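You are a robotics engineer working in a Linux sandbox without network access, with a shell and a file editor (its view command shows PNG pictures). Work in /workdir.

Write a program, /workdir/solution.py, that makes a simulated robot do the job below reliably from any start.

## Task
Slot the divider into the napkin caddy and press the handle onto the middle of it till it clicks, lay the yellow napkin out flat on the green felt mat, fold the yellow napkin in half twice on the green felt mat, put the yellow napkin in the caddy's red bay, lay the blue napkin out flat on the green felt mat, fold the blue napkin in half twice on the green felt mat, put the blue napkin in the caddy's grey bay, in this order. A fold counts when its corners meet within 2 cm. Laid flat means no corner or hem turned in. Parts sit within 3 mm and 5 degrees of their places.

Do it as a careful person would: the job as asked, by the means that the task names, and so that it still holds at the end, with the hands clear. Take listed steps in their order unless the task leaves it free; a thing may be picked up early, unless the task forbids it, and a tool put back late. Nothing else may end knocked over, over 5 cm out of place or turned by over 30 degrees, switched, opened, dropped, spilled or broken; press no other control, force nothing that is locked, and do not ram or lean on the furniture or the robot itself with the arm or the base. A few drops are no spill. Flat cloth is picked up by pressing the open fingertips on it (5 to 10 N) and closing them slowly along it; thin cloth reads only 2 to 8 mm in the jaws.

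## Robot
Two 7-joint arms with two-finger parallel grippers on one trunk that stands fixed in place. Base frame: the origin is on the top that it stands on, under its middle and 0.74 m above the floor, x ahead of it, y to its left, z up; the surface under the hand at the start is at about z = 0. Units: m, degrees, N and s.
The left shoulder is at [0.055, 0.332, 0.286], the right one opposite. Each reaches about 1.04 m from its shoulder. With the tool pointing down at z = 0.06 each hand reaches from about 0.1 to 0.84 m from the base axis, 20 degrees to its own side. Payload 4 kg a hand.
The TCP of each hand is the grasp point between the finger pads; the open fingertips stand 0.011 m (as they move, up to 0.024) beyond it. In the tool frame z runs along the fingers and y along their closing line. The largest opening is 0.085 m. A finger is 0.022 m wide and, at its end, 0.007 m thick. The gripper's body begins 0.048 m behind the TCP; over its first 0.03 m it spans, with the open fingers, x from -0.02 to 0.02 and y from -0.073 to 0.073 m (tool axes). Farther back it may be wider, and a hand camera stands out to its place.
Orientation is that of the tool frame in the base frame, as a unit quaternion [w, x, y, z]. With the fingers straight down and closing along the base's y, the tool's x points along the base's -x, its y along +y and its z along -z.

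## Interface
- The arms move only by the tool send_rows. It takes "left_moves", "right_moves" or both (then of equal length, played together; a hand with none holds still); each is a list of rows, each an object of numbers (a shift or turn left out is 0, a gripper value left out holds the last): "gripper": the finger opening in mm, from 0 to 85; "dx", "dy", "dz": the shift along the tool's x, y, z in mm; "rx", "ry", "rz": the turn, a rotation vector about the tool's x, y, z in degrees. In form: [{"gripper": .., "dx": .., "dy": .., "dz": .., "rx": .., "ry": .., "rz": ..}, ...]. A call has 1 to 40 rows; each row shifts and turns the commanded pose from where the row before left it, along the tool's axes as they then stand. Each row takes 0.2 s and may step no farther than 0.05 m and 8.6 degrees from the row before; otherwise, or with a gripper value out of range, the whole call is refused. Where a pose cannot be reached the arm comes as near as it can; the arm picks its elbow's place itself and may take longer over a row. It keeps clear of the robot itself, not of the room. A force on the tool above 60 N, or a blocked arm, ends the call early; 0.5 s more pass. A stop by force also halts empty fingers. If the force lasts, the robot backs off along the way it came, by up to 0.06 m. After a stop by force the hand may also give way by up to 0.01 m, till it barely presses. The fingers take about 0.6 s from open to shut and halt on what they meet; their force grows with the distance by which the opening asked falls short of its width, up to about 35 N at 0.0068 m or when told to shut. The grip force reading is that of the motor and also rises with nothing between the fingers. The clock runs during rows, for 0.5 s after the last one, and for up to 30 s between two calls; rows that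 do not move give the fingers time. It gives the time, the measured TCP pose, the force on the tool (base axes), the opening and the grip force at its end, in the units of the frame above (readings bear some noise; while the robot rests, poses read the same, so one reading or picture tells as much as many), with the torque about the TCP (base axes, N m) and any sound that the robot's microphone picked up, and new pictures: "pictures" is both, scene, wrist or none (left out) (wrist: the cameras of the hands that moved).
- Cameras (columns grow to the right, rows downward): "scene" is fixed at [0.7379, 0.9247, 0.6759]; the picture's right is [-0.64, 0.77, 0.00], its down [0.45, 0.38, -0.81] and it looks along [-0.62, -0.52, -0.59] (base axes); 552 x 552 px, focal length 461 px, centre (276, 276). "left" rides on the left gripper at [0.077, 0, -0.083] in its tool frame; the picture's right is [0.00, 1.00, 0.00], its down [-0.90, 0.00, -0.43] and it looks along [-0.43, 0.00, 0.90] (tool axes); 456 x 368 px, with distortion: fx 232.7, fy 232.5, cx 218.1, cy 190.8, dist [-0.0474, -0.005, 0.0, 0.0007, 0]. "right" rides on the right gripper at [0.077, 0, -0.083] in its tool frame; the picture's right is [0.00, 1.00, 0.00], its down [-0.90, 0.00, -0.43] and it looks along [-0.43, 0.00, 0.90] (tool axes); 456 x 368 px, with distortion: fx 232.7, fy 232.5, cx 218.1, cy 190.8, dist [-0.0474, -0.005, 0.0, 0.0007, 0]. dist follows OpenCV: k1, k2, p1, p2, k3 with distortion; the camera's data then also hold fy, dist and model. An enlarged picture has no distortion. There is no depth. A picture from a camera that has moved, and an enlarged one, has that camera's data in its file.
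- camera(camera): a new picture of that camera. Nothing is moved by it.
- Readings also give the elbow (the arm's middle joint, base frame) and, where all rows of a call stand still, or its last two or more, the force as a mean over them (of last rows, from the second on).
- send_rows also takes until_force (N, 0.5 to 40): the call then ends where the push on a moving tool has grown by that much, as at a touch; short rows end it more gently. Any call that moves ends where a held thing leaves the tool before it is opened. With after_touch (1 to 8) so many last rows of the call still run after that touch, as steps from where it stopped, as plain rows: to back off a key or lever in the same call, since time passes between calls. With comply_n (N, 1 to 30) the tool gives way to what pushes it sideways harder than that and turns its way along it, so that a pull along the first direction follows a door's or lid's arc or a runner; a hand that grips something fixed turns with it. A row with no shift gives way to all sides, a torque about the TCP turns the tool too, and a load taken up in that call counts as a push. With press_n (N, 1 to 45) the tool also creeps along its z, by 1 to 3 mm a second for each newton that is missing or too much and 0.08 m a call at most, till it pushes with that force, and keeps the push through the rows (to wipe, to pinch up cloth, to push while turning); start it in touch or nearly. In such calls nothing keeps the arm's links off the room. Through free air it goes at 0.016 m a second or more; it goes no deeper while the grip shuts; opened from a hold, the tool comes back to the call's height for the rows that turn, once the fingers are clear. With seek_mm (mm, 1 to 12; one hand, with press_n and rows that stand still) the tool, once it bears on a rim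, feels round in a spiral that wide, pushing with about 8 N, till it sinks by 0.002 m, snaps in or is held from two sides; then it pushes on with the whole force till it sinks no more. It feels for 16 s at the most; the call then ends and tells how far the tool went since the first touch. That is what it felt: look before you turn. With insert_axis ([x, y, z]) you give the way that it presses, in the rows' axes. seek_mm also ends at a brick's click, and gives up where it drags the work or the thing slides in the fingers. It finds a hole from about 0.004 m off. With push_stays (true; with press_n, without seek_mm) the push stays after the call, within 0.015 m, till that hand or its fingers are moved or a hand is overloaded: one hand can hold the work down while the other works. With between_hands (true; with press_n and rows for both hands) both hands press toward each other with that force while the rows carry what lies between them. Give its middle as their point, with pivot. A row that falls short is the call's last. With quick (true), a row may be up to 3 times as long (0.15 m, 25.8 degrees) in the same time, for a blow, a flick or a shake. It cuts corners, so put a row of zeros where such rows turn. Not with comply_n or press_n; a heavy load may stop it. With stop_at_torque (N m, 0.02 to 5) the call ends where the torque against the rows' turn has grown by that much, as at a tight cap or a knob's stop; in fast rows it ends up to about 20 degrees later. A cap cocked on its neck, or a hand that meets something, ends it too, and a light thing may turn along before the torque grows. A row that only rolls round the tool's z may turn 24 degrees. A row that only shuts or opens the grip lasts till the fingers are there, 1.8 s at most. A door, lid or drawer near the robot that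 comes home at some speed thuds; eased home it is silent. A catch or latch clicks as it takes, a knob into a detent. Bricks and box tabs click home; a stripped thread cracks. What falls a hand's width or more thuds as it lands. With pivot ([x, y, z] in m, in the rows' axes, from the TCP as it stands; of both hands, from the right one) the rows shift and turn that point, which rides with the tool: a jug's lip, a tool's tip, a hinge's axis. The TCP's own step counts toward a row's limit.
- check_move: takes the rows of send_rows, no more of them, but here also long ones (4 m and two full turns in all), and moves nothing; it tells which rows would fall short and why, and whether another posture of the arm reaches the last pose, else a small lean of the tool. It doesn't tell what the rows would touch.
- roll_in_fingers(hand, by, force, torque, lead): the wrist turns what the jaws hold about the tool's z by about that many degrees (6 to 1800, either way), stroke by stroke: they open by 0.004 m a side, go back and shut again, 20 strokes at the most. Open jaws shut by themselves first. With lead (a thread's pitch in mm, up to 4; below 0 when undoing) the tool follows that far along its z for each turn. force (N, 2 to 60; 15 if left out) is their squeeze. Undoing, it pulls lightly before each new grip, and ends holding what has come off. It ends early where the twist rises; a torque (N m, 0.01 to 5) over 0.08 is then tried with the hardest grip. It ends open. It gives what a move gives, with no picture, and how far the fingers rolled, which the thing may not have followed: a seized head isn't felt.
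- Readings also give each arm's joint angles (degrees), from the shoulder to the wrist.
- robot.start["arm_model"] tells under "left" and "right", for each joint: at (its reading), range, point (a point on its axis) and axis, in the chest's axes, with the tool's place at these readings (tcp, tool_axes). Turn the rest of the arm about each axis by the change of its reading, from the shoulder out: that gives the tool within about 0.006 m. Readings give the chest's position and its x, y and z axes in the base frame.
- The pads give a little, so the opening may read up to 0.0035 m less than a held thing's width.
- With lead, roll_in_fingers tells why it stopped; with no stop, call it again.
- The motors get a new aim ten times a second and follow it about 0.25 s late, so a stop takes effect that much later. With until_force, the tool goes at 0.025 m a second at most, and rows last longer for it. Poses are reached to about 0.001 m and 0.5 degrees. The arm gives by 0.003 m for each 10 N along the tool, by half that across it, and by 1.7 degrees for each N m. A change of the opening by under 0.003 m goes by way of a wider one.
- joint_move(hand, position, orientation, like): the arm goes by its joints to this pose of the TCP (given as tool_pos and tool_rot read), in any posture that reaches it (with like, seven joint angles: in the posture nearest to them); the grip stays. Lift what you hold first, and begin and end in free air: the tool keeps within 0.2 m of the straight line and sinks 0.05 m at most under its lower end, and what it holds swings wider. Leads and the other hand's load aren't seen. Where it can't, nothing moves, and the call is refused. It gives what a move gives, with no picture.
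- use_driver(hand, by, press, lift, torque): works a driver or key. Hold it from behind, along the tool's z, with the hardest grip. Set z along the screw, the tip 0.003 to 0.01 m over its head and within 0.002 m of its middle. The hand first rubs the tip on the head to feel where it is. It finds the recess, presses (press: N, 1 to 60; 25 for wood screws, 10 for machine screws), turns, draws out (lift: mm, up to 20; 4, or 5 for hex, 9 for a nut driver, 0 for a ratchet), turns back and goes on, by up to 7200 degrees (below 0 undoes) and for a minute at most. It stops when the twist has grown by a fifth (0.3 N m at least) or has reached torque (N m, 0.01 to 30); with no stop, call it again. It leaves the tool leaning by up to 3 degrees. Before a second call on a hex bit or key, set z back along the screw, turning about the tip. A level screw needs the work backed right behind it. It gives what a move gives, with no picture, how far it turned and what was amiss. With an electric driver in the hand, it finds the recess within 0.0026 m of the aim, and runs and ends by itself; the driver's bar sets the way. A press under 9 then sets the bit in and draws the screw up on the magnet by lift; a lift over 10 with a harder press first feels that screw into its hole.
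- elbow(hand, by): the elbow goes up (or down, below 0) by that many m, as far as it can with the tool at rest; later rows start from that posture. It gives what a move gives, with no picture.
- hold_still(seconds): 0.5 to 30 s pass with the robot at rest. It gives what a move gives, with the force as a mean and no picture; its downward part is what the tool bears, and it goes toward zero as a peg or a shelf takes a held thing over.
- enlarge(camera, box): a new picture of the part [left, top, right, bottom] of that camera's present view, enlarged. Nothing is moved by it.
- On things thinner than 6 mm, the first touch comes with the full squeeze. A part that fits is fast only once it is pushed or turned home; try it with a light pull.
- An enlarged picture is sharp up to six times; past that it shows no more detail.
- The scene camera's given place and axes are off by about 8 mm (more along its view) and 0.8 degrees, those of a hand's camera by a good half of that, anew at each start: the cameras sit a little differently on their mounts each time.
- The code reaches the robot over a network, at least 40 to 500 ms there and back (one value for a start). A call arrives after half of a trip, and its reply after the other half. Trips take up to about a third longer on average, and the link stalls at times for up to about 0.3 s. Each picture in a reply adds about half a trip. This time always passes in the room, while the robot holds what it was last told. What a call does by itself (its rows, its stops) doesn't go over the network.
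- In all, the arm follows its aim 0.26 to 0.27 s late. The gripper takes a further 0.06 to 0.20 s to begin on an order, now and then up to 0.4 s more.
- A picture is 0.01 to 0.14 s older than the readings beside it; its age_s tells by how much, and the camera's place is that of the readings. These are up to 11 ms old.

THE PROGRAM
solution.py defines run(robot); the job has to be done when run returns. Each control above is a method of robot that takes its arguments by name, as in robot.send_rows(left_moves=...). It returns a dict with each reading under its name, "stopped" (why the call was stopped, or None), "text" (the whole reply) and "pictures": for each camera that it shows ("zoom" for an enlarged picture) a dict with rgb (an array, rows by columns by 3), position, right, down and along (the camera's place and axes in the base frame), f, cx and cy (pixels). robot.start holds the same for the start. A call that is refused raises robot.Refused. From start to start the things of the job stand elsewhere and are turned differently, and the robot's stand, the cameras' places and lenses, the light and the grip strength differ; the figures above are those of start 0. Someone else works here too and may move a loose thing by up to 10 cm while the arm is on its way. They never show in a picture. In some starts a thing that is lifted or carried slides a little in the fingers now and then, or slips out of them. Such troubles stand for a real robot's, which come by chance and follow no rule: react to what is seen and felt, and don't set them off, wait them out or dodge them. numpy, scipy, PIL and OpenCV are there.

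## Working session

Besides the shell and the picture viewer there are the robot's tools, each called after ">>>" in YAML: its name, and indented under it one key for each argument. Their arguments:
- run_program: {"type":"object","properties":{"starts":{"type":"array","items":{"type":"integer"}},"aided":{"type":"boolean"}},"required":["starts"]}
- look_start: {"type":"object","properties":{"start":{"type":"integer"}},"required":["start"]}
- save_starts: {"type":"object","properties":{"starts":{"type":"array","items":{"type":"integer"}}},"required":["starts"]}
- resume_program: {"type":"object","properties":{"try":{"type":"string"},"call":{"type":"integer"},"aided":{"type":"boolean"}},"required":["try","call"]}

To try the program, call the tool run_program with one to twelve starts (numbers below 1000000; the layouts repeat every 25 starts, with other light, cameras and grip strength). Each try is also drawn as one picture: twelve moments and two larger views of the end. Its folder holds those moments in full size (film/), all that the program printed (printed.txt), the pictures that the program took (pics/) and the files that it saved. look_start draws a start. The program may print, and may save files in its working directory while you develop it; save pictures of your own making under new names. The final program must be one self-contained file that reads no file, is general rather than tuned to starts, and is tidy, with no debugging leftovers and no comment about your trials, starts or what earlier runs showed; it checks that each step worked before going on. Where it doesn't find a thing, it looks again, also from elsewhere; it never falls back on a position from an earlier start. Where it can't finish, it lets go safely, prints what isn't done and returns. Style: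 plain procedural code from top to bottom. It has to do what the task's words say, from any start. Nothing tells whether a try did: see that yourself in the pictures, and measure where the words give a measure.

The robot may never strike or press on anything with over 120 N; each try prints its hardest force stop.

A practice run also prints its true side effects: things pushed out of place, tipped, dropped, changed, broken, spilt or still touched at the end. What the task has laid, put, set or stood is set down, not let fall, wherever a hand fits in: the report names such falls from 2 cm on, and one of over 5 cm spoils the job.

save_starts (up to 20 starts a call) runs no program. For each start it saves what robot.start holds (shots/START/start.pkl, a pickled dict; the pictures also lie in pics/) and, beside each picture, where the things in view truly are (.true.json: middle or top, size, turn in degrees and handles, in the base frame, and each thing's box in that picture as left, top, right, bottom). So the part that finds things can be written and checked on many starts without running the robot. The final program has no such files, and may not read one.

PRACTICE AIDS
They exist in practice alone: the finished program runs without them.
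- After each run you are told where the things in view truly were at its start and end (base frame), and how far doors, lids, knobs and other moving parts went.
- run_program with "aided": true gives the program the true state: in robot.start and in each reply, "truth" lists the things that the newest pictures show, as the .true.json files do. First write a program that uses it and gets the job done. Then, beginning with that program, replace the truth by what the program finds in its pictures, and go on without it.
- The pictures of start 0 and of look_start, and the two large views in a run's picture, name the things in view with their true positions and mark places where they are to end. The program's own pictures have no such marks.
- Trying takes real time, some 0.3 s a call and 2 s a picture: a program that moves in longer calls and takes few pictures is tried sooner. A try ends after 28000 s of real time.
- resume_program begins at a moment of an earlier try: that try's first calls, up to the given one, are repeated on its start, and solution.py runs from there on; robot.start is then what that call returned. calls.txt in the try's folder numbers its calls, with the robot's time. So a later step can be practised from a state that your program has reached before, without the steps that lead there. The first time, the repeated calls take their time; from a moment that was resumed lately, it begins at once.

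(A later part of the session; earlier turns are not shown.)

```bash
cd /workdir; cat src/50_cloth.py src/60_spread.py
```

```text
# ---------------------------------------------------------------- seeing a napkin

CELL = 0.001
SIDE, FIRST_STRIPE = 0.275, 0.034
NAPKINS = ("yellow", "blue")


def beyond_mat(points):
    """How far points lie beyond the mat's edge; below 0 they are on it."""
    middle, axes = STATE["mat"]
    return (np.abs((np.asarray(points)[..., :2] - middle[:2]) @ axes[:2, :2]) - MAT_HALF[:2]).max(-1)


def hull_mask(view, points, grid):
    """Which cells of a level grid lie behind the convex body round these points, as seen by a camera."""
    return sample(dict(view, free=outline_mask(view, points)), grid)[1]


def napkin_in(view, colour, middle, half=0.3, z=MAT_TOP + 0.002, within=None):
    """The napkin as seen from above: picture, mask and outline (anticlockwise, a point each mm), or None.

    It is sought between the points given as within, or else outside the caddy.
    """
    grid = level_grid(middle, half, z, CELL)
    rgb, seen = sample(view, grid)
    caddy = np.concatenate([corners_of(box[:2], box[2] + 0.003) for box in STATE["obstacles"]])
    seen &= ~hull_mask(view, caddy, grid) if within is None else hull_mask(view, within, grid)
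    smooth = cv2.GaussianBlur(rgb, (0, 0), 0.8)
    dyed = opened(coloured(smooth, colour) & seen, 1)
    body = largest(opened(closed(dyed, 5), 3))
    if body.sum() < 2500:
        return None
    near = cv2.dilate(body.astype(np.uint8), disc(8)) > 0
    mask = closed(dyed & near, 5)
    felt = opened(coloured(smooth, "felt") & seen, 2)
    if felt.sum() > 500:
        on_mat = beyond_mat(grid) < -0.004
        light = on_mat & near & seen & (smooth[..., 0] > 1.7 * np.median(smooth[felt][:, 0])) & closed(mask, 12)
        mask = (mask & ~on_mat) | closed((dyed & near) | light, 2)
    mask = ndimage.binary_fill_holes(largest(opened(mask, 1)))
    contour = max(cv2.findContours(mask.astype(np.uint8), cv2.RETR_EXTERNAL, cv2.CHAIN_APPROX_NONE)[0], key=len)[::-1, 0]
    line = ndimage.gaussian_filter1d(grid[contour[:, 1], contour[:, 0], :2], 1.2, axis=0, mode="wrap")
    length = np.r_[0, np.cumsum(np.linalg.norm(np.diff(line, axis=0), axis=1))]
    outline = np.stack([np.interp(np.arange(0, length[-1], CELL), length, c) for c in line.T], 1)
    tint = np.subtract(*chroma(smooth))
    hidden = cv2.erode(seen.astype(np.uint8), disc(3), borderValue=0) == 0
    others = opened(coloured(smooth, NAPKINS[colour == "yellow"]) | coloured(smooth, "teal"), 3) & seen
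    return {"rgb": rgb, "mask": mask, "origin": grid[0, 0, :2], "outline": outline, "middle": grid[mask][:, :2].mean(0),
            "area": mask.sum() * CELL ** 2, "hidden": hidden, "whole": (mask & hidden).sum() < 12, "eye": view["pos"],
            "paleness": 1 - tint / np.median(tint[mask]), "others": grid[others][::20, :2]}


def cell_of(napkin, xy):
    return np.clip(np.round((np.asarray(xy) - napkin["origin"]) / CELL).astype(int), 0, len(napkin["mask"]) - 1)


def value_at(napkin, name, xy):
    cell = cell_of(napkin, xy)
    return napkin[name][cell[..., 1], cell[..., 0]]


def inward_at(napkin, point):
    """The way from a point of the outline into the cloth."""
    cloth = napkin["origin"] + 2 * CELL * np.argwhere(napkin["mask"][::2, ::2])[:, ::-1]
    return unit(cloth[np.linalg.norm(cloth - point, axis=1) < 0.04].mean(0) - point)


def tips_of(napkin):
    """The outline's convex points, each with its chance of being one of the napkin's own corners.

    The stripes keep farther from a corner than from any other point of the hem.
    """
    line = napkin["outline"]

    def bend(span):
        ahead, behind = np.roll(line, -span, 0) - line, line - np.roll(line, span, 0)
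        return wrap(np.degrees(np.arctan2(ahead[:, 1], ahead[:, 0]) - np.arctan2(behind[:, 1], behind[:, 0])))

    inner = cv2.erode(napkin["mask"].astype(np.uint8), disc(4)) > 0
    stripes = napkin["origin"] + CELL * np.argwhere(inner & (napkin["paleness"] > 0.3))[:, ::-1]
    sharp = bend(6) + bend(16)
    tips = []
    for i in np.flatnonzero((sharp == ndimage.maximum_filter1d(sharp, 21, mode="wrap")) & (sharp > 55)):
        sides = [unit(line[(i + 24 * way) % len(line)] - line[(i + 4 * way) % len(line)]) for way in (1, -1)]
        angle = np.degrees(np.arccos(np.clip(sides[0] @ sides[1], -1, 1)))
        plain = np.linalg.norm(stripes - line[i], axis=1).min(initial=0.04)
        chance = np.interp(plain, (0.018, 0.027), (0.15, 0.65)) * np.interp(sharp[i], (70, 140), (0.15, 1))
        inward = inward_at(napkin, line[i])
        # Fingers that stand half on the mat's edge get a poor hold.
        grasps = [line[i] + (np.interp(angle, (50, 80), (0.031, 0.025)) + more) * inward for more in (0, 0.006, 0.012, 0.018)]
        grasp = min(grasps, key=lambda point: -0.002 < beyond_mat(point) < 0.016)
        if not value_at(napkin, "hidden", line[i]):
            tips.append({"at": line[i], "index": i, "inward": inward, "angle": angle, "score": chance, "grasp": grasp})
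    return tips


def look_at_napkin(colour, near=None):
    """Look down on the napkin with the hand that is better placed; search for it if it is not near the given point."""
    middle, yaw, looks = STATE["mat"][0][:2], 0, 0
    for lookout in middle + np.array([[0, -0.2], [0, -0.2], [0.05, 0], [0.05, -0.4], [-0.15, -0.3], [0.05, 0.1], [0.05, 0]]):
        if near is None:
            travel(REST, grip=85)
            napkin = napkin_in(snapshot("scene"), colour, middle - (0.1, 0.15), 0.38)
            near = lookout if napkin is None else napkin["middle"]
        hand = "left" if near[1] > 0.27 else "right"
        napkin = napkin_in(look_down(hand, near, 0.46 if hand == "left" else 0.38, yaw), colour, near)
        if napkin is None:
            near = None
            continue
        low, high, looks = napkin["outline"].min(0) - 0.02, napkin["outline"].max(0) + 0.02, looks + 1
        if napkin["whole"] or looks > 1:
            box = [[x, y, 0] for x in (low[0], high[0]) for y in (low[1], high[1])]
            return napkin_in(close_up(hand, box), colour, (low + high) / 2) or napkin
        near, yaw = (low + high) / 2, 90 * (high - low)[::-1].argmax() * (-1 if hand == "left" else 1)
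    raise Setback(f"the {colour} napkin is not in sight")


# ---------------------------------------------------------------- laying a napkin out flat

PINCH_MM = 44
LAYING_SLACK = [(18, 22, 22)] * 4 + [(18, 22, 18)] * 2


def stages(ways, first, last=None):
    return {hand: way[first:last] for hand, way in ways.items()}


def press_down(hands, press):
    for _ in range(5):
        send({hand: [{"dz": 0.0}] * 3 for hand in hands}, press_n=press)
        if all(STATE["reply"][hand + "_contact_force"][2] > 0.6 * press for hand in hands):
            return
    raise Setback("the fingertips felt no table")


def touch_down(ways, width, press):
    """Come down from the second stance of each way to the first, and press there; a hand without a way keeps aside."""
    travel({hand: ways[hand][1] if hand in ways else REST[hand] for hand in HANDS}, grip=width, settle=0)
    move({hand: [way[0] + np.r_[up * UP, 0, 0, 0] for up in (0.03, 0.003)] for hand, way in ways.items()}, step=0.02, settle=1)
    press_down(ways, press)


def check_hold(hands):
    for hand in hands:
        if opening(hand) < 0.0006:
            raise Setback(f"the {hand} hand has no cloth")


def pinch(ways, width=PINCH_MM):
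    """Press the open fingertips on the cloth and shut them along it; a hand that gets too little tries again, wider and harder."""
    def shut(hands, mm, press):
        rows = [{"gripper": float(left)} for left in np.linspace(mm, 0, round(mm / 12) + 1)[1:]] + [{"dz": 0.0}]
        send(dict.fromkeys(hands, rows), press_n=press)

    touch_down(ways, width, 6)
    shut(ways, width, 6)
    empty = [hand for hand in ways if opening(hand) < 0.0014]
    if empty:
        dev_log("NOTE", "again", *[opening(h) for h in empty])  # DEV
        set_grip(empty, 10, 0)
        shift(empty, 0.015 * UP, step=0.005, grip=(10, width + 12))
        move({hand: [ways[hand][0] + np.r_[0.002 * UP, 0, 0, 0]] for hand in empty}, step=0.005, settle=1)
        press_down(empty, 9)
        shut(empty, width + 12, 9)
    check_hold(ways)


def let_go(ways, width=28):
    """Open a little and leave the cloth by these ways."""
    set_grip(ways, width)
    move(ways, step=0.018, settle=0)


def flat_middle():
    """Where the flat napkin's middle belongs: on the mat, and with its corners clear of the left column."""
    mat, column = STATE["mat"][0], STATE["shoulder"]["left"]
    return np.array([max(mat[0] + 0.015, column[0] + 0.19), np.clip(column[1] + 0.058, mat[1] - 0.033, mat[1])])


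def laying_stances(span, way, skew, yaws):
    """Both hands' stances from holding the cloth up to leaving it, drawn along x (way: +1 or -1) over the mat."""
    mat, home = STATE["mat"][0], flat_middle()
    depth = np.interp(span, (0.25, 0.3), (0.25, 0.22))
    if way < 0:
        start, end, low = STATE["front"] + 0.032, max(home[0] - 0.105, mat[0] + 0.165 - depth), depth - 0.03
    else:
        start, end, low = home[0] - 0.095, STATE["front"] - 0.021, depth - 0.002
    y = home[1] - 0.005 - max(0, 0.122 - span / 2)
    path = ((start, depth + 0.04), (start, low), ((start + end) / 2, low / 2 + 0.015 * way), (end - way * 0.04, 0.03), (end, 0.012), (end + 0.005, 0.08))
    return {hand: [stance((x + max(0, sign * skew), y + sign * np.sqrt(span ** 2 - skew ** 2) / 2), z, yaws[hand]) for x, z in path]
            for hand, sign in (("left", 1), ("right", -1))}


def plan_pair(points, body, skew, flawed):
    """The ways on which two hands pinch these points (left, right), lift the napkin and lay it down; skew sets the left ahead.

    A flawed napkin is turned over, so that what was tucked under comes to lie on top.
    """
    line, middle = points[0] - points[1], np.mean(points, 0)
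    swing, span = wrap(90 - np.degrees(skew / 0.3) - heading(line)), np.linalg.norm(line) - 0.012
    if abs(swing) > 115 or span < 0.09:
        return np.inf, None
    by_front = (body - middle) @ toward(heading(line) - 90) < 0
    way = 1 if skew == 0 and by_front != flawed else -1
    wanted = laying_stances(span, way, skew, dict.fromkeys(HANDS, heading(line) + swing))
    hang = (wanted["left"][0] + wanted["right"][0])[:2] / 2
    for hand, point, sign in zip(HANDS, points, (1, -1)):
        wanted[hand][:0] = [stance(point, MAT_TOP, heading(line))] + [
            stance(middle + k * (hang - middle) + sign * span / 2 * toward(heading(line) + k * swing), z, heading(line) + k * swing)
            for k, z in ((0, 0.09), (0.45, 0.24))]
    cost, ways = fit_ways(wanted, [(10, 18, 0), (12, 20, 10), (18, 22, 22)] + LAYING_SLACK)
    return cost + abs(swing) / 60, lambda: spread_by_pair(ways, way, skew, flawed)


def spread_by_pair(ways, way, skew, tug):
    """Lift the napkin by two points, draw it taut (with a tug, to free a caught hem) and lay it down. Gives its middle and the way it trails."""
    pinch(ways)
    move(stages(ways, 1, 4), step=0.03)
    check_hold(HANDS)
    line = (present("left") - present("right"))[:3]
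    slack = (0.3 if skew or tug else 0.245) - np.linalg.norm(line)
    if slack > 0.02 and abs(force_on("left")[1] - force_on("right")[1]) < 3:
        shift(["left"], slack * unit(line), step=0.0025, until_force=4.5 if tug else 2, settle=0)
        span = np.linalg.norm((present("left") - present("right"))[:3]) - 0.008
        ways = fit_ways(laying_stances(span, way, skew, {hand: ways[hand][3][3] for hand in HANDS}), LAYING_SLACK, (0,))[1] or ways
    dev_snap("hang", np.r_[(ways["left"][-6] + ways["right"][-6])[:2] / 2, 0.16], 0.2)  # DEV
    check_hold(HANDS)
    move(stages(ways, -6, -1), step=0.025)
    check_hold(HANDS)
    let_go(stages(ways, -1))
    return (ways["left"][-2] + ways["right"][-2])[:2] / 2 - (0.11 * way, 0), np.array([-way, 0])


def plan_trail(hand, tip):
    """The way on which one hand lifts the napkin clear by a tip and trails it out."""
    grasp, mat, sign = stance(tip["grasp"], MAT_TOP, heading(tip["inward"])), STATE["mat"][0], 1 if hand == "left" else -1
    end = np.array([mat[0] / 2 + 0.19, mat[1] - 0.07 + sign * 0.2])
    twist = np.clip(wrap(-90 * sign - grasp[3]), -70, 70)
    wanted = [grasp, at_height(grasp, 0.12)] + [stance(end - (0, sign * back), z, grasp[3] + twist)
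                                                for back, z in ((0.2, 0.36), (0.4, 0.36), (0.21, 0.17), (0.05, 0.025), (0, 0.012), (0, 0.08))]
    cost, ways = fit_ways({hand: wanted}, [(20, 20, 0), (25, 20, 20)] + [(40, 30, 30)] * 3 + [(40, 20, 20)] * 3)
    return cost, lambda: trail(ways, end, np.array([0, -sign]))


def trail(ways, end, back):
    """Gives the napkin's middle and the way it trails."""
    pinch(ways)
    move(stages(ways, 1, 4), step=0.035, settle=3)
    check_hold(ways)
    move(stages(ways, 4, -1), step=0.03)
    check_hold(ways)
    let_go(stages(ways, -1))
    return end + 0.17 * back, back


def moves_for(napkin, tips, spot, tangled):
    """The moves that may open the napkin further: their worth, the points they pinch, and their planners.

    Trailed by any tip, a heap ends in one of its own corners. Laid down by the far end and a point
    beside that corner, it shows a whole hem in one layer. Laid down by that hem, it lies open.
    Where a spot is given, the hem that is nearest to it is worth most. A tangle is pulled apart by its ends.
    """
    line, body, moves = napkin["outline"], napkin["middle"], []

    def pair(worth, a, b, skew):
        flawed = tangled or spot is not None
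        worth *= 1 if spot is None else np.interp(np.linalg.norm((a + b) / 2 - spot), (0.06, 0.2), (5, 1))
        moves.append((worth, [a, b], [lambda: plan_pair([a, b], body, skew, flawed), lambda: plan_pair([b, a], body, -skew, flawed)]))

    for tip in tips:
        moves.append((0.2 * tip["score"], [tip["grasp"]], [lambda hand=hand, tip=tip: plan_trail(hand, tip) for hand in HANDS]))
        far = max(tips, key=lambda other: np.linalg.norm(other["at"] - tip["at"]))
        axis = far["at"] - tip["at"]
        pair(tangled * np.interp(np.linalg.norm(axis), (0.15, 0.26), (0.2, 0.25)), tip["grasp"], far["grasp"], 0.04)
        for side in (1, -1):
            beside = line[(tip["index"] + side * 75) % len(line)]
            aside = abs((beside - tip["at"]) @ toward(heading(axis) + 90))
            worth = tip["score"] * np.interp(np.linalg.norm(axis), (0.26, 0.31), (0, 1)) * np.interp(aside, (0.015, 0.06), (0.2, 0.35))
            worth *= napkin["area"] < 0.8 * SIDE ** 2
            pair(worth, beside + 0.016 * inward_at(napkin, beside) + 0.008 * unit(axis), far["grasp"], 0.06)
        for other in tips:
            hem, chord = np.roll(line, -tip["index"], 0)[:(other["index"] - tip["index"]) % len(line)], other["at"] - tip["at"]
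            worth = np.interp(np.linalg.norm(chord), (0.205, 0.255, 0.283, 0.3), (0, 1, 1, 0))
            worth *= np.interp(np.abs((hem - tip["at"]) @ toward(heading(chord) + 90)).max(initial=0), (0.018, 0.04), (1, 0))
            worth *= np.interp([tip["angle"], other["angle"]], (52, 74, 115, 150), (0, 1, 1, 0.5)).prod()
            pair(1.3 * worth * np.sqrt(tip["score"] * other["score"]), tip["grasp"], other["grasp"], 0)
    return moves


def open_up(napkin, memory, spot):
    """Make the most promising move that is within reach."""
    tips = tips_of(napkin)
    if tips and memory["trailed"] is not None:
        max(tips, key=lambda tip: tip["at"] @ memory["trailed"])["score"] = 1.0

    def free(point):
        return (clearance(np.r_[point, 0]) > 0.035 and point[0] < STATE["front"] - 0.013
                and np.linalg.norm(napkin["others"] - point, axis=1).min(initial=1) > 0.033)

    def repeats(points):
        return sum(len(tried) == len(points) and np.abs(np.subtract(tried, points)).max() < 0.025 for tried in memory["tried"][-3:])

    tangled = [len(points) for points in memory["tried"][-2:]] == [1, 1] and np.ptp(napkin["outline"], axis=0).max() < 0.28
    moves = [(worth * 0.4 ** repeats(points), points, planners)
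             for worth, points, planners in moves_for(napkin, tips, spot, tangled) if worth > 0 and all(map(free, points))]
    for worth, points, planners in sorted(moves, key=lambda entry: -entry[0])[:14]:
        cost, act = min((planner() for planner in planners), key=lambda plan: plan[0])
        dev_log("choice", worth, points, cost)  # DEV
        if cost < 60:
            dev_napkin("pick", napkin, DEV["colour"], points, tips)  # DEV
            memory["tried"].append(points)
            near, trailed = act()
            memory.update(near=near, trailed=trailed, slides=0)
            return
    raise Setback("no tip of the napkin is within reach")


def square_round_napkin(napkin):
    """The corners of the square that the napkin would fill if it lay flat, and how far and where the cloth falls short of it."""
    line = napkin["outline"][::4]

    def misses(x):
        beyond = np.abs((line - x[:2]) @ turn("z", 500 * x[2])[:2, :2]).max(1) - SIDE / 2
        return np.r_[beyond, np.repeat(np.maximum(beyond, 0), 3)]

    middle, _, angle = cv2.minAreaRect((line * 1000).astype(np.float32))
    x = least_squares(misses, np.r_[np.array(middle) / 1000, angle / 500], loss="soft_l1", f_scale=0.002).x
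    square = x[:2] + SIDE / np.sqrt(2) * toward(500 * x[2] + np.arange(45, 360, 90)).T
    rim = np.linspace(square, np.roll(square, -1, 0), 20).reshape(-1, 2)
    gaps = np.linalg.norm(rim[:, None] - napkin["outline"], axis=2).min(1)
    bare = (gaps > 0.7 * gaps.max()) & (np.linalg.norm(rim - rim[gaps.argmax()], axis=1) < 0.08)
    return square, gaps.max(), rim[bare].mean(0)


def plan_slide(paths, yaws):
    stops = ((0, 0.06), (0, MAT_TOP), (1, MAT_TOP), (1, 0.06))
    return min((fit_ways({hand: [stance(path[i], z, yaw) for i, z in stops] for hand, path in paths.items()}, [(40, 20, 15)] * 4)
                for yaw in yaws), key=lambda plan: plan[0])


def slide(plans, press, holding=None):
    """Press the fingertips down and draw them along the table, by the cheapest of these plans; one hand may be holding still."""
    cost, ways = min(plans, key=lambda plan: plan[0])
    dev_log("slide", cost, press)  # DEV
    if ways is None:
        raise Setback("that part of the napkin is out of reach")
    touch_down({hand: way[1::-1] for hand, way in ways.items()}, 0, press)
    if holding:
        send({holding: [{"dz": 0.0}] * 4}, press_n=3 * press, push_stays=True)
    move({hand: [present(hand, way[1][3]) + way[2] - way[1]] for hand, way in ways.items() if hand != holding},
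         step=0.007, press_n=press, settle=0)
    move(stages(ways, 3), step=0.02, settle=0)


def well_inside(napkin, point):
    """The place nearest to a point where the shut fingertips stand wholly on the cloth and over the table."""
    inner = cv2.erode(napkin["mask"].astype(np.uint8), cv2.getStructuringElement(cv2.MORPH_ELLIPSE, (37, 27)))
    inner = napkin["origin"] + CELL * np.argwhere(inner)[:, ::-1]
    inner = inner[inner[:, 0] < STATE["front"] - 0.018]
    return inner[np.linalg.norm(inner - point, axis=1).argmin()]


def stroke_out(napkin, bare):
    """Hold the napkin down with one hand, and with the other stroke a turned-in flap out toward the place that it leaves bare."""
    crease = napkin["outline"][np.linalg.norm(napkin["outline"] - bare, axis=1).argmin()]
    out = -inward_at(napkin, crease)
    path = crease - (0.008 + 0.5 * np.linalg.norm(bare - crease)) * out, bare + 0.025 * out
    hand, sign = ("left", 1) if bare[1] > napkin["middle"][1] else ("right", -1)
    hold = well_inside(napkin, crease - 0.07 * out - (0, sign * 0.16))
    dev_napkin("stroke", napkin, DEV["colour"], [*path, hold], [])  # DEV
    slide([plan_slide({hand: path, OTHER[hand]: (hold, hold)}, heading(out) + np.array([90, 0]))], 3, OTHER[hand])


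def smooth(napkin, square):
    """Draw the napkin to or fro by two corners, spreading them: wrinkles come out, and what is tucked under rolls out behind."""
    home = flat_middle()
    stops = {-1: home[0] - SIDE / 2 + 0.016, 1: STATE["front"] - 0.018}
    way = 1 if square[:, 0].mean() < (stops[1] + stops[-1]) / 2 else -1
    starts = [well_inside(napkin, square[np.argmax(square @ (way, sign))]) for sign in (1, -1)]
    span = np.linalg.norm(starts[0] - starts[1])
    span += np.clip(0.6 * (SIDE - 0.023 - span), 0, 0.03)
    dev_napkin("slide", napkin, DEV["colour"], [*square, *starts], [])  # DEV
    side = home[1] - SIDE / 2 + 0.013
    slide([plan_slide({"left": (starts[0], (stops[way], side + span)), "right": (starts[1], (stops[way], side))}, (0, 90))], 3.5)


def flatten_once(napkin, memory):
    """Give the napkin's corners if it lies flat on the mat, or else make one move toward that."""
    square, gap, bare = square_round_napkin(napkin)
    share = napkin["area"] / SIDE ** 2
    dev_log("share", share, "gap", gap, "off", beyond_mat(square).max(), "whole", napkin["whole"])  # DEV
    slides, on_mat = memory["slides"], beyond_mat(square).max() < 0.012
    if gap < np.interp(slides, (1, 4), (0.007, 0.009)) and share > 0.93 and on_mat and slides:
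        dev_napkin("flat", napkin, DEV["colour"], square, [])  # DEV
        return square
    if gap > 0.075 or share < 0.62 or slides >= (6 if gap < 0.012 else 5 if gap < 0.045 else 3) + (not on_mat):
        # A flaw that sliding has not cured is lifted by the hem beside it and by the hem across from it, in turn.
        beside = 2 * square.mean(0) - bare if memory["lifts"] % 2 else bare
        memory["lifts"] += slides > 0
        open_up(napkin, memory, beside if slides and share > 0.78 else None)
        return None
    memory.update(slides=slides + 1, trailed=None, near=flat_middle() + (0.02, 0))
    if slides in (2, 3) and 0.009 < gap < 0.045 and flat_middle()[0] - SIDE / 2 + 0.012 < bare[0] < STATE["front"] - 0.016:
        memory["slides"] = 4
        stroke_out(napkin, bare)
    else:
        smooth(napkin, square)
    return None
```

```bash
cd /workdir; cat src/20_vision.py; cat tools/sum.py; cat /tmp/reg.py
```

```text
# ---------------------------------------------------------------- seeing

# Colours as ranges of log(red / green) and log(blue / green).
COLOURS = {
    "yellow": ((0.05, 0.45), (-2.5, -0.68)), "blue": ((-0.75, -0.1), (0.1, 0.7)),
    "felt": ((-0.45, -0.11), (-0.36, -0.06)), "table": ((-0.07, 0.18), (-0.3, -0.02)), "teal": ((-2, -0.55), (-0.25, 0.08)),
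    "red": ((0.58, 1.3), (-0.4, 0.1)), "wood": ((0.18, 0.6), (-1.2, -0.38)), "brown": ((0.15, 0.53), (-0.42, -0.1))}
FELT = np.array([46.0, 59.0, 47.5])


def balanced(rgb, camera):
    return np.clip(np.round(rgb * STATE["gain"][camera]), 0, 255).astype(np.uint8)


def view_of(picture, camera):
    """A picture with its camera's data; for a hand's camera also the pixels that the fingers leave free."""
    view = {"camera": camera, "rgb": balanced(picture["rgb"], camera), "given_pos": np.array(picture["position"]),
            "given_axes": np.array([picture["right"], picture["down"], picture["along"]]),
            "f": np.array([picture["f"], picture.get("fy", picture["f"])]),
            "centre": np.array([picture["cx"], picture["cy"]]) - 0.5, "dist": np.array(picture.get("dist", [0.0] * 5))}
    view["pos"], view["axes"] = mounted(view, STATE["mount"][camera])
    view["free"] = np.ones(view["rgb"].shape[:2], np.uint8)
    if camera in HANDS:
        rot = view["given_axes"].T @ CAMERA_AXES
        view["tool"] = view["given_pos"] - rot @ CAMERA_AT, rot
        jaw = opening(camera) / 2
        end = TCP_TO_TIP + 0.002 - 0.013 * (jaw / 0.0425) ** 2
        boxes = [(0.013, (jaw - 0.002, jaw + 0.016), (-0.03, end)), (0.021, (jaw - 0.002, jaw + 0.036), (-0.04, end - 0.036)),
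                 (0.021, (0, 0.075), (-0.07, -0.045))]
        for side in (1, -1):
            for half, ys, zs in boxes:
                box = np.array([[x, side * y, z] for x in (-half, half) for y in ys for z in zs])
                outline = project(dict(view, dist=np.zeros(5)), view["tool"][0] + box @ rot.T)
                cv2.fillConvexPoly(view["free"], cv2.convexHull(outline.round().astype(np.int32)), 0)
    return view


def mounted(view, error):
    """A camera's place and axes, corrected by its mounting error (shift and turn in its own axes)."""
    axes = view["given_axes"]
    return view["given_pos"] + error[:3] @ axes, Rotation.from_rotvec(error[3:]).as_matrix() @ axes


def project(view, points):
    local = (np.asarray(points) - view["pos"]) @ view["axes"].T
    xy = np.clip(local[..., :2] / np.maximum(local[..., 2:], 1e-3), -1.8, 1.8)
    k1, k2, p1, p2, _ = view["dist"]
    x, y, r2 = xy[..., 0], xy[..., 1], np.minimum((xy ** 2).sum(-1), 3)
    radial = 1 + k1 * r2 + k2 * r2 ** 2
    bent = np.stack([x * radial + 2 * p1 * x * y + p2 * (r2 + 2 * x * x), y * radial + p1 * (r2 + 2 * y * y) + 2 * p2 * x * y], -1)
    return bent * view["f"] + view["centre"]


def rays(view, pixels):
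    xy = ((np.reshape(pixels, (-1, 1, 2)) - view["centre"]) / view["f"]).astype(float)
    xy = cv2.undistortPoints(xy, np.eye(3), view["dist"])[:, 0]
    return np.c_[xy, np.ones(len(xy))] @ view["axes"]


def on_level(view, pixels, z):
    d = rays(view, pixels)
    return view["pos"] + d * ((z - view["pos"][2]) / d[:, 2])[:, None]


def sample(view, points):
    """The colours at a two-dimensional array of points in the room, and which of them are in sight."""
    pixels = project(view, points).astype(np.float32)
    rgb = cv2.remap(view["rgb"].astype(np.float32), pixels, None, cv2.INTER_LINEAR, borderMode=cv2.BORDER_REPLICATE)
    return rgb, cv2.remap(view["free"], pixels, None, cv2.INTER_NEAREST) > 0


def outline_mask(view, points):
    """The pixels that the convex body round these points covers."""
    return cv2.fillConvexPoly(np.zeros_like(view["free"]), cv2.convexHull(project(view, points).round().astype(np.int32)), 1)


def level_grid(middle, half, z, cell):
    ticks = np.arange(-half, half, cell)
    return np.stack(np.broadcast_arrays(middle[0] + ticks[None], middle[1] + ticks[:, None], z), -1)


def chroma(rgb):
    log = np.log(np.asarray(rgb, np.float32) + 4)
    return log[..., 0] - log[..., 1], log[..., 2] - log[..., 1]


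def coloured(rgb, name):
    (red, blue), (reds, blues) = chroma(rgb), COLOURS[name]
    return (red > reds[0]) & (red < reds[1]) & (blue > blues[0]) & (blue < blues[1]) & (np.max(rgb, -1) > 16)


def disc(radius):
    return cv2.getStructuringElement(cv2.MORPH_ELLIPSE, (2 * radius + 1, 2 * radius + 1))


def opened(mask, radius):
    return cv2.morphologyEx(mask.astype(np.uint8), cv2.MORPH_OPEN, disc(radius)) > 0


def closed(mask, radius):
    return cv2.morphologyEx(mask.astype(np.uint8), cv2.MORPH_CLOSE, disc(radius)) > 0


def largest(mask):
    labels, count = ndimage.label(mask)
    return labels == 1 + np.argmax(np.bincount(labels.ravel())[1:]) if count else mask


def snapshot(camera):
    view = view_of(STATE["robot"].camera(camera=camera)["pictures"][camera], camera)
    dev_view(view)  # DEV
    return view


def close_up(camera, points):
    """An enlarged picture of the part of a camera's view that holds these points."""
    lens = STATE["lens"][camera]
    if camera in HANDS:
        pos, rot = measured(camera)
        lens = dict(lens, given_pos=pos + rot @ CAMERA_AT, given_axes=CAMERA_AXES @ rot.T)
    lens["pos"], lens["axes"] = mounted(lens, STATE["mount"][camera])
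    size = np.array(lens["rgb"].shape[1::-1])
    pixels = project(lens, np.reshape(points, (-1, 3)))
    low = np.clip(pixels.min(0), 0, size - 40)
    high = np.clip(pixels.max(0), low + 40, size)
    box = [int(v) for v in (*low, *high)]
    view = view_of(STATE["robot"].enlarge(camera=camera, box=box)["pictures"]["zoom"], camera)
    dev_view(view)  # DEV
    return view


def square_round(middle, half, z):
    return np.array([[middle[0] + a * half, middle[1] + b * half, z] for a in (-1, 1) for b in (-1, 1)])


def viewpoint(hand, target, height, yaw=None, other=None):
    """A stance from which the hand's camera looks down on a point from about this height, past its fingers."""
    stances, costs = [], []
    for heading_ in range(-180, 180, 15):
        for slant, side in [(0, 0)] + [(s, a) for s in (8, 16, 26, 38) for a in range(0, 360, 45)]:
            s = stance((0, 0), 0, heading_, 11 * toward(heading_) + slant * toward(side))
            stances.append(s)
            costs.append(slant / 12 + (0 if yaw is None else abs(wrap(heading_ - yaw)) / 20))
    stances = np.array(stances)
    pos, rot = pose_of(stances)
    sight = rot @ [-np.sin(np.radians(11)), 0, np.cos(np.radians(11))]
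    stances[:, :3] = np.r_[target[:2], 0] - height * sight - (pos + rot @ CAMERA_AT)
    return easiest(hand, stances, np.where(stances[:, 2] > 0.09, costs, np.inf), other)


def find_shape(view, layers, near, half, period=360, cell=0.003):
    """The place and turn at which a pattern of colours fits the picture best, as a pose, and its score.

    Each layer is (colour, height, rectangles). A rectangle is (x, y, half length, half width, weight)
    and covers those before it.
    """
    size = max(np.hypot(abs(x) + a, abs(y) + b) for _, _, rectangles in layers for x, y, a, b, _ in rectangles)
    masks = []
    for colour, z, _ in layers:
        rgb, seen = sample(view, level_grid(near, half + size, z, cell))
        masks.append((coloured(cv2.GaussianBlur(rgb, (0, 0), 0.6), colour) & seen).astype(np.float32))
    best = None, -np.inf
    for angle in range(0, period, 3):
        local = level_grid((0, 0), size, 0, cell) @ turn("z", angle)
        total, most = 0, 0
        for mask, (_, _, rectangles) in zip(masks, layers):
            pattern = np.zeros(local.shape[:2], np.float32)
            for x, y, a, b, weight in rectangles:
                pattern[(np.abs(local[..., 0] - x) < a) & (np.abs(local[..., 1] - y) < b)] = weight
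            total, most = total + cv2.matchTemplate(mask, pattern, cv2.TM_CCORR), most + pattern[pattern > 0].sum()
        _, score, _, at = cv2.minMaxLoc(total / most)
        if score > best[1]:
            best = (np.r_[np.asarray(near[:2]) - half + np.array(at) * cell, 0], turn("z", angle)), score
    return best


def find_edge(view, start, end, outward, is_edge, reach):
    """Pixels on a colour step near the line from start to end, and how many were looked for.

    is_edge(inner, outer) tells from the colours on both sides whether a step is the wanted one.
    """
    count = int(np.clip(np.linalg.norm(end - start) / 0.004, 10, 40))
    points = np.linspace(start, end, count)
    pixels = project(view, points)
    along = project(view, points + 0.001 * unit(end - start)) - pixels
    across = along[:, ::-1] * [1, -1] / np.maximum(np.linalg.norm(along, axis=1), 1e-9)[:, None]
    across *= np.sign(((project(view, points + 0.001 * outward) - pixels) * across).sum(1))[:, None]
    span = min(reach * view["f"][0] / np.linalg.norm(points[count // 2] - view["pos"]), 120) + 5
    ticks = np.arange(-span, span, 0.25)
    grid = (pixels[:, None] + ticks[None, :, None] * across[:, None]).astype(np.float32)
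    rgb = cv2.remap(cv2.GaussianBlur(view["rgb"].astype(np.float32), (0, 0), 0.7), grid, None, cv2.INTER_LINEAR)
    free = ndimage.minimum_filter1d(cv2.remap(view["free"], grid, None, cv2.INTER_NEAREST), 29, axis=1)[:, 12:-12]
    slope = np.linalg.norm(rgb[:, 14:-10] - rgb[:, 10:-14], axis=2)
    peak = (slope >= ndimage.maximum_filter1d(slope, 13, axis=1)) & is_edge(rgb[:, :-24], rgb[:, 24:]) & (free > 0)
    found = []
    for i in range(count):
        k = int(np.argmax(slope[i] * peak[i]))
        if peak[i, k] and 4 <= k < slope.shape[1] - 4:
            weights = np.maximum(slope[i, k - 4:k + 5] - 0.6 * slope[i, k], 0)
            found.append(pixels[i] + across[i] * (weights @ ticks[k + 8:k + 17]) / max(weights.sum(), 1e-9))
    return np.reshape(found, (-1, 2)), count


def box_outline(half, eye, is_edge):
    """The edges (start, end, outward, is_edge) that outline a box as seen from a point, all in the box's axes."""
    edges, axes = [], np.eye(3)
    for i, j, k in ((0, 1, 2), (1, 2, 0), (2, 0, 1)):
        for a, b in ((1, 1), (1, -1), (-1, 1), (-1, -1)):
            if (a * eye[i] > half[i]) != (b * eye[j] > half[j]) and half[k] > 0.008:
                outward, along = a * axes[i] + b * axes[j], axes[k] * (half[k] - 0.004)
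                edges.append((outward * half - along, outward * half + along, outward, is_edge))
    return edges


def fit_things(views, things, reaches, calibrate=False):
    """Adjust the poses of things till their edges agree with the pictures; with calibrate, the cameras' mounts too.

    A thing is (edges_of, pose, freedom): edges_of(eye) lists its edges in its own axes, and freedom tells how far
    it may shift and turn in them. Gives each thing's pose with the share of its edges that was found in place.
    """
    cameras = list(STATE["mount"]) if calibrate else []
    spread = np.array([np.r_[free[:3], np.radians(free[3:])] for _, _, free in things]
                      + [[0.008] * 3 + [0.014] * 3 if c == "scene" else [0.004] * 3 + [0.008] * 3 for c in cameras])

    def poses_of(x):
        change = np.zeros(spread.shape)
        change[spread > 0] = x * spread[spread > 0]
        STATE["mount"].update(zip(cameras, change[len(things):]))
        for view in views:
            view["pos"], view["axes"] = mounted(view, STATE["mount"][view["camera"]])
        return [joined(pose, (c[:3], Rotation.from_rotvec(c[3:]).as_matrix())) for (_, pose, _), c in zip(things, change)]

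    def misses(poses):
        for index, view, line, sights, _ in seen:
            start, end = poses[index][0] + line @ poses[index][1].T - view["pos"]
            yield sights @ view["axes"] @ unit(np.cross(start, end)) * min(view["f"][0], 700)

    x = np.array([np.zeros(6)] * len(things) + [STATE["mount"][c] for c in cameras])[spread > 0] / spread[spread > 0]
    for reach in reaches:
        seen = []
        for index, (middle, axes) in enumerate(poses_of(x)):
            for view in views:
                for start, end, outward, is_edge in things[index][0]((view["pos"] - middle) @ axes):
                    pixels, count = find_edge(view, middle + axes @ start, middle + axes @ end, axes @ outward, is_edge, reach)
                    sights = rays(view, pixels) @ view["axes"].T if len(pixels) > 2 else np.zeros((0, 3))
                    seen.append((index, view, np.array([start, end]), sights / np.linalg.norm(sights, axis=1)[:, None], count))
        x = least_squares(lambda x: np.concatenate([*misses(poses_of(x)), 0.3 * x]), x, f_scale=0.5, max_nfev=25,
                          loss="soft_l1" if reach == reaches[0] else "cauchy").x
    poses, tally = poses_of(x), np.zeros((len(things), 2))
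    for entry, miss in zip(seen, misses(poses)):
        tally[entry[0]] += (np.abs(miss) < 1.2).sum(), entry[4]
    DEV["seen"] = seen, list(misses(poses))  # DEV
    return list(zip(poses, tally[:, 0] / np.maximum(tally[:, 1], 1)))


import sys,glob,re,time
P=sys.argv[1] if len(sys.argv)>1 else sorted(glob.glob('/workdir/runs/*'))[-1].split('/')[-1][:3]
print(time.strftime('%T'))
for r in sorted(glob.glob(f'/workdir/runs/{P}*')):
    out=[];last=None
    for l in open(r+'/log.txt'):
        m=re.match(r'\[(\d+) (\d+)s\] (\w+) ?(.*)',l)
        if not m: continue
        c,t,k,rest=m.groups();w=rest.split()
        if k=='share': out.append('|%s:%d%%g%d'%(c,100*float(w[0]),1000*float(w[2])))
        elif k=='choice': out.append(('P' if rest.count('array')==2 else 'T')+('x' if float(w[-1])>=60 else ''))
        elif k=='slide': out.append('S')
        elif k=='blue': out.append('BLUE' if w[0]=='1' else 'YEL')
        elif k=='ERROR': out.append('!'+rest.replace("Setback('the ",'')[:26]+'@'+'>'.join(x.split(':')[0][:8] for x in rest.split(' > ')[-3:]))
        elif k=='NOTE': out.append('{%s}'%rest)
        elif k=='MARK' and w[0] not in('look',): out.append('<%s %s %ss>'%(w[0],c,t))
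    print(r.split('start')[-1],' '.join(out))
import sys,pickle,re,glob; sys.path.insert(0,'/workdir/tools')
from mock import *
DEV['offline']=1
rows=[]
for run in ('072','073','074','075','086'):
  for r in sorted(glob.glob('/workdir/runs/%s*'%run)):
    t=open(r+'/log.txt').read()
    looks={int(m.group(1)):(m.group(2),np.array(eval(m.group(3)))*1000) for m in re.finditer(r'\[(\d+) \d+s\] TRUTH  (\w+ napkin) (\[\[.*?\]\])',t)}
    flats=[int(f.split('/')[-1].split('_')[0]) for f in glob.glob(r+'/d/*_flat.png')]
    for m in re.finditer(r'NOTE F1@(\d+)',t):
        n=int(m.group(1));f=max([f for f in flats if f<n],default=0)
        if not f or n-f>22: continue
        name,c=looks[n];c0=looks[f][1];STATE.update(pickle.load(open(r+'/state_%03d.pkl'%f,'rb')))
        v=pickle.load(open(glob.glob(r+'/v/%03d_*'%f)[0],'rb'));nap=napkin_in(v,name.split()[0],c0.mean(0)[:2]/1000)
        sq,gap,_=square_round_napkin(nap);a=wrap(heading(sq[1]-sq[0]),90);P=(nap['outline']-sq.mean(0))@turn('z',a)[:2,:2]*1000
        fit=lambda ax,s:np.polyfit(*(lambda q:(q[:,1-ax]/137,q[:,ax]-s*137.5))(P[(s*P[:,ax]>120)&(abs(P[:,1-ax])<115)]),1)
        F,B,Lf,Rt=fit(0,1),fit(0,-1),fit(1,1),fit(1,-1)
        o=np.argsort(-c0[:,1]);L,R=(sorted(p,key=lambda k:c0[k,0]) for p in (o[:2],o[2:]))
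        e,fa=(c[L[0]]-c[L[1]])[:2],(c[R[0]]-c[R[1]])[:2]
        if abs(e[1])>40: continue
        rows.append([int(run),int(r[-3:]),L[0]%2,(F[0]+B[0])/2,(Lf[0]+Rt[0])/2,(F[1]+B[1])/2,*e,*fa])
A=np.array(rows);np.save('/tmp/A.npy',A)
for r in A[np.argsort(A[:,3]+A[:,4])]: print('%d %s fb%5.1f lr%5.1f off%5.1f | %3d %3d  %3d %3d'%(r[1],'eo'[int(r[2])],*r[3:]),end=' ;; ' if r[1]%2 else '\n')
A=A[A[:,0]>=74]
X=np.c_[np.ones(len(A)),A[:,0]==86,A[:,3]+A[:,4],A[:,3]-A[:,4],A[:,5]]
for j in range(6,10):
    b=np.linalg.lstsq(X,A[:,j],rcond=None)[0];print('\n',j,b.round(2),A[:,j].std().round(1),(A[:,j]-X@b).std().round(1),end='')
```

```bash
cd /workdir; ls exp; cat tools/f3.py; python3 tools/f3.py 074 075 086; cat exp/common.py; cat exp/go.py
```

```text
all.py
c1.py
c2.py
c3.py
c4.py
common.py
e1.py
e10.py
e11.py
e12.py
e13.py
e14.py
e15.py
e2.py
e3.py
e4.py
e5.py
e6.py
e7.py
e8.py
e9.py
f1.py
f2.py
f3.py
g1.py
g2.py
go.py
i1.py
k.py
old_cloth.py
old_common.py
old_fold.py
old_fold2.py
old_spread.py
p1.py
r1.py
r2.py
r3.py
s1.py
s2.py
s3.py
s4.py
u1.py
import sys,re,glob,pickle,numpy as np
for run in sys.argv[1:]:
  for r in sorted(glob.glob('/workdir/runs/%s*'%run)):
    flats=[int(f.split('/')[-1].split('_')[0]) for f in glob.glob(r+'/d/*_flat.png')];o=None;s=''
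    for l in open(r+'/log.txt'):
        m=re.match(r'\[(\d+) \d+s\] TRUTH  (\w+ napkin) (\[\[.*?\]\])',l)
        if m:
            c=np.array(eval(m.group(3)))*1000
            if int(m.group(1)) in flats:
                k=np.argsort(-c[:,1]);L,R=(sorted(p,key=lambda k:c[k,0]) for p in (k[:2],k[2:]));o=[L[0],L[1],R[1],R[0]]
        m=re.search(r'NOTE (F2|PU|BAY)',l)
        if m and o:
            d=c[o]-c[o[2]]*[1,1,0]
            if m.group(1)=='BAY': d=np.c_[d[:,1],-d[:,0],d[:,2]]
            if m.group(1)=='F2': s+='\n%s '%r[-3:]
            s+=m.group(1)+' '+' '.join('%3d,%3d,%3d'%tuple(p) for p in d[[0,1,3]])+' z%3d | '%d[2,2]
    print(s,end='')

900 F2  -7,  7, 10  -6,  2,  9 -17,  7,  4 z  7 | PU  -2,  7, -4  -3,  3, -5 -20,  8,-12 z-15 | BAY  -7,  6, 15  -6,  4, 14 -17,  9,  7 z 11 | 
902 F2 -11,  5, 17 -11, -1, 15 -18,  1, 13 z 12 | PU  -8,  5,  0 -10,  1, -1 -13,  2, -2 z -8 | BAY -11,  4, 11 -11,  1, 10 -12,  3,  8 z  9 | 
903 F2  -8,  7, 11  -4,  2,  8  -8,  2,  4 z  4 | PU   0,  8,  2   3,  2, -3  -4,  2, -9 z-15 | BAY  -9, 11, 14  -3,  4, 12  -9,  5,  7 z  7 | 
905 F2  -4,  1,  5  -2, -8,  5 -11,  1,  4 z  4 | PU  -2,  2, -3  -1, -7, -3 -11,  2, -1 z -4 | BAY  -5,  0,  8  -2, -8,  8 -15,  0,  7 z  7 | 
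908 F2  -1, 15,  4  -3,  5, 10 -12, 25,  4 z  4 | PU   4, 17,-15   5,  6, -9  -9, 31, -7 z-20 | BAY  -3, 16,  7  -2,  8, 11 -22, 32,  7 z  7 | 
911 F2 -12, 22,  6  -8,  8, 11 -13, 16,  4 z 10 | PU  -7, 24, -1  -2,  9, -6 -15, 16,-13 z-19 | BAY -17, 21,  8  -5,  8, 14 -18, 15,  7 z 13 | 
911 F2 -17,262,  2   2,186,  4   7,-10,  4 z  4 | 
921 F2  -6, 13,  4 -11, 12,  4 -25, 12,  4 z  4 | PU  -3, 13, -2  -8, 12, -1 -23, 13,  0 z -9 | BAY  -6, 14,  7  -9, 14,  7 -23, 14,  7 z  7 | 
924 F2  -2,  2, 13   0, -8, 14  -5, -1,  4 z  4 | PU  -1,  2,  5   1, -7,  5  -6,  0, -4 z -5 | BAY  -3,  2, 17  -2, -6, 17  -6,  2,  7 z  7 | 
929 F2   0, -2,  7  -4, -4,  5 -14,  5,  4 z  4 | PU   4, -2,-20  -2, -2,-21 -15,  8,-15 z-24 | BAY   0, -1, 11  -2, -1,  8 -17, 10,  7 z  7 | 
932 F2  -6,  0,  6  -7, -1,  5 -11,  3,  4 z  3 | PU  -4,  1, -2  -6,  1, -4 -14,  7, -3 z -9 | BAY  -8,  2, 11  -9,  2,  8 -19,  8,  7 z  7 | 
938 F2  -4,  1,  7   3,-12,  6   1,  3,  4 z  6 | PU   1,  2,-12   2,-11,-23  -8,  4,-27 z-20 | BAY  -5,  8, 13  -1, -2,  8  -5,-14,  7 z  7 | 
939 F2  -3,  0,  7  -6, -3,  6 -12,  3,  5 z  4 | 
940 F2  -2,  7,  7   4,  0,  9   0,  2,  4 z  7 | PU   4,  7, -2   8,  0, -8  -6,  3,-15 z-13 | BAY  -6,  6, 10   2,  2, 11 -10,  2,  7 z  9 | 
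942 F2  -2,  2,  7   7, -6,  6   2,  2,  4 z  5 | PU   2,  1,  1   7, -6,  1  -6,  5,  0 z  1 | BAY  -2,  1, 10   8, -5,  7 -141,-22,  9 z  7 | 
942 F2 -14,235,  6 -49, 82,  6 -105,169,  5 z  4 | 
944 F2  -7,  7,  4   2, -5,  9   2,  2,  5 z  7 | PU  -6,  7, -3   2, -5, -6  -2,  2,-11 z -5 | BAY -10,  7,  8  -1, -3, 11  -2,  3,  7 z 10 | 
945 F2  -2, -5, 16  -1, -6,  5 -12,  3,  4 z  4 | PU   5, -3, -3  -1, -6,-13 -13,  7, -6 z-16 | BAY  -5, -5, 20  -4, -5,  8 -19,  6,  7 z  7 | 
962 F2  -6,  1,  7   1,-10,  7  -4, -1,  4 z  6 | PU  -3,  3, -8   2, -7,-15 -10, -3,-19 z-18 | BAY -10,  1, 12   2, -5, 11  -5, -1,  7 z  9 | 
964 F2  -2,  2,  5  -2, -2,  5 -10,  2,  4 z  4 | PU   6,  3,-27   5, -2,-26  -4,  4,-22 z-31 | BAY  -4,  8,  7  -1,  3,  7 -12,  6,  7 z  7 | 
965 F2  -9, 13,  9  -1,  4,  4  -4,  8,  4 z  4 | PU   3, 17,-13   3,  7,-22  -1,  8,-21 z-24 | BAY  -8, 17, 13   0, 10,  7  -8,  9,  7 z  7 | 
966 F2 -11,  3, 17   0, -8,  5   1, -1,  4 z  4 | PU   4,  4,  3   0, -6,-19  -1, -1,-24 z-21 | BAY -10,  4, 24  -1, -3,  8  -2,  1,  7 z  7 | 
967 F2  -5,  7,  6   2,  2,  6   1,  4,  4 z  5 | PU  -1,  8,-16   2,  4,-23  -1,  4,-26 z-24 | BAY  -6, 15, 26   0,  6, 20 -16,  3,  7 z 15 | 
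969 F2  -3,  5,  7  -2, -1,  7  -4, -1,  4 z  6 | PU  -1,  6,-11  -1,  0,-13  -4, -1,-15 z-16 | BAY  -4,  6, 11  -2,  1,  9  -4,  0,  7 z  9 | 
970 F2   4,  6, 12   2,  3,  4 -11,  6,  4 z  4 | PU  14,  6,-26   0,  2,-29  -6, 10,-16 z-30 | BAY   1,  7, 15  -1,  6,  7 -16, 11,  7 z  7 | 
973 F2  -7,  2,  6   0, -4,  6  -4,  1,  4 z  4 | PU  10,  5, -9   8, -1,-21  -2,  4,-23 z-24 | BAY  -1, 11, 19   3,  5, 17   0,  1,  8 z  9 | def top(tag,near=None,side=True):
    colour=DEV['colour']
    nap=look_at_napkin(colour,STATE['mat'][0][:2] if near is None else near);dev_napkin(tag,nap,colour,tips=[])
    if side: dev_snap('side',np.r_[nap['middle'],0.0],0.05+0.3*np.ptp(nap['outline'],axis=0).max())
    c=np.array(dev_truth(colour+' napkin',tag)['own_corners']);dev_log('PAIRS',sorted(int(1000*np.linalg.norm(c[i]-c[j])) for i in range(4) for j in range(i)),*rectangle_of(nap,0));dev_mark(tag)
    return nap
def which():
    snapshot('scene');DEV['colour']=min(NAPKINS,key=lambda c:np.linalg.norm(DEV['truth'].get(c+' napkin',{'centre':[9,9,9]})['centre']-STATE['mat'][0]))
def dump_yellow():
    snapshot('scene');c=DEV['truth']['yellow napkin']['centre'];to=STATE['caddy'][0][:2]+(0.03,0.06)
    ways=fit_ways({'left':[stance(c,z,0) for z in (0.003,0.1,0.32)]+[stance((0.36,0.5),0.34,0),stance(to,0.34,0),stance(to,0.14,0)]},[(40,20,0)]+[(40,20,20)]*5)[1]
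    pinch(ways,70,8);move(stages(ways,1));set_grip(['left'],85)
def run(robot):
    robot=DevRobot(robot);dev_resume(robot)
    colour='blue' if 'memory blue' in STATE else 'yellow';DEV['until']=robot.start['t']+30
    try: fold_and_stow(colour);dev_mark('stowed')
    except Exception: dev_error()
```

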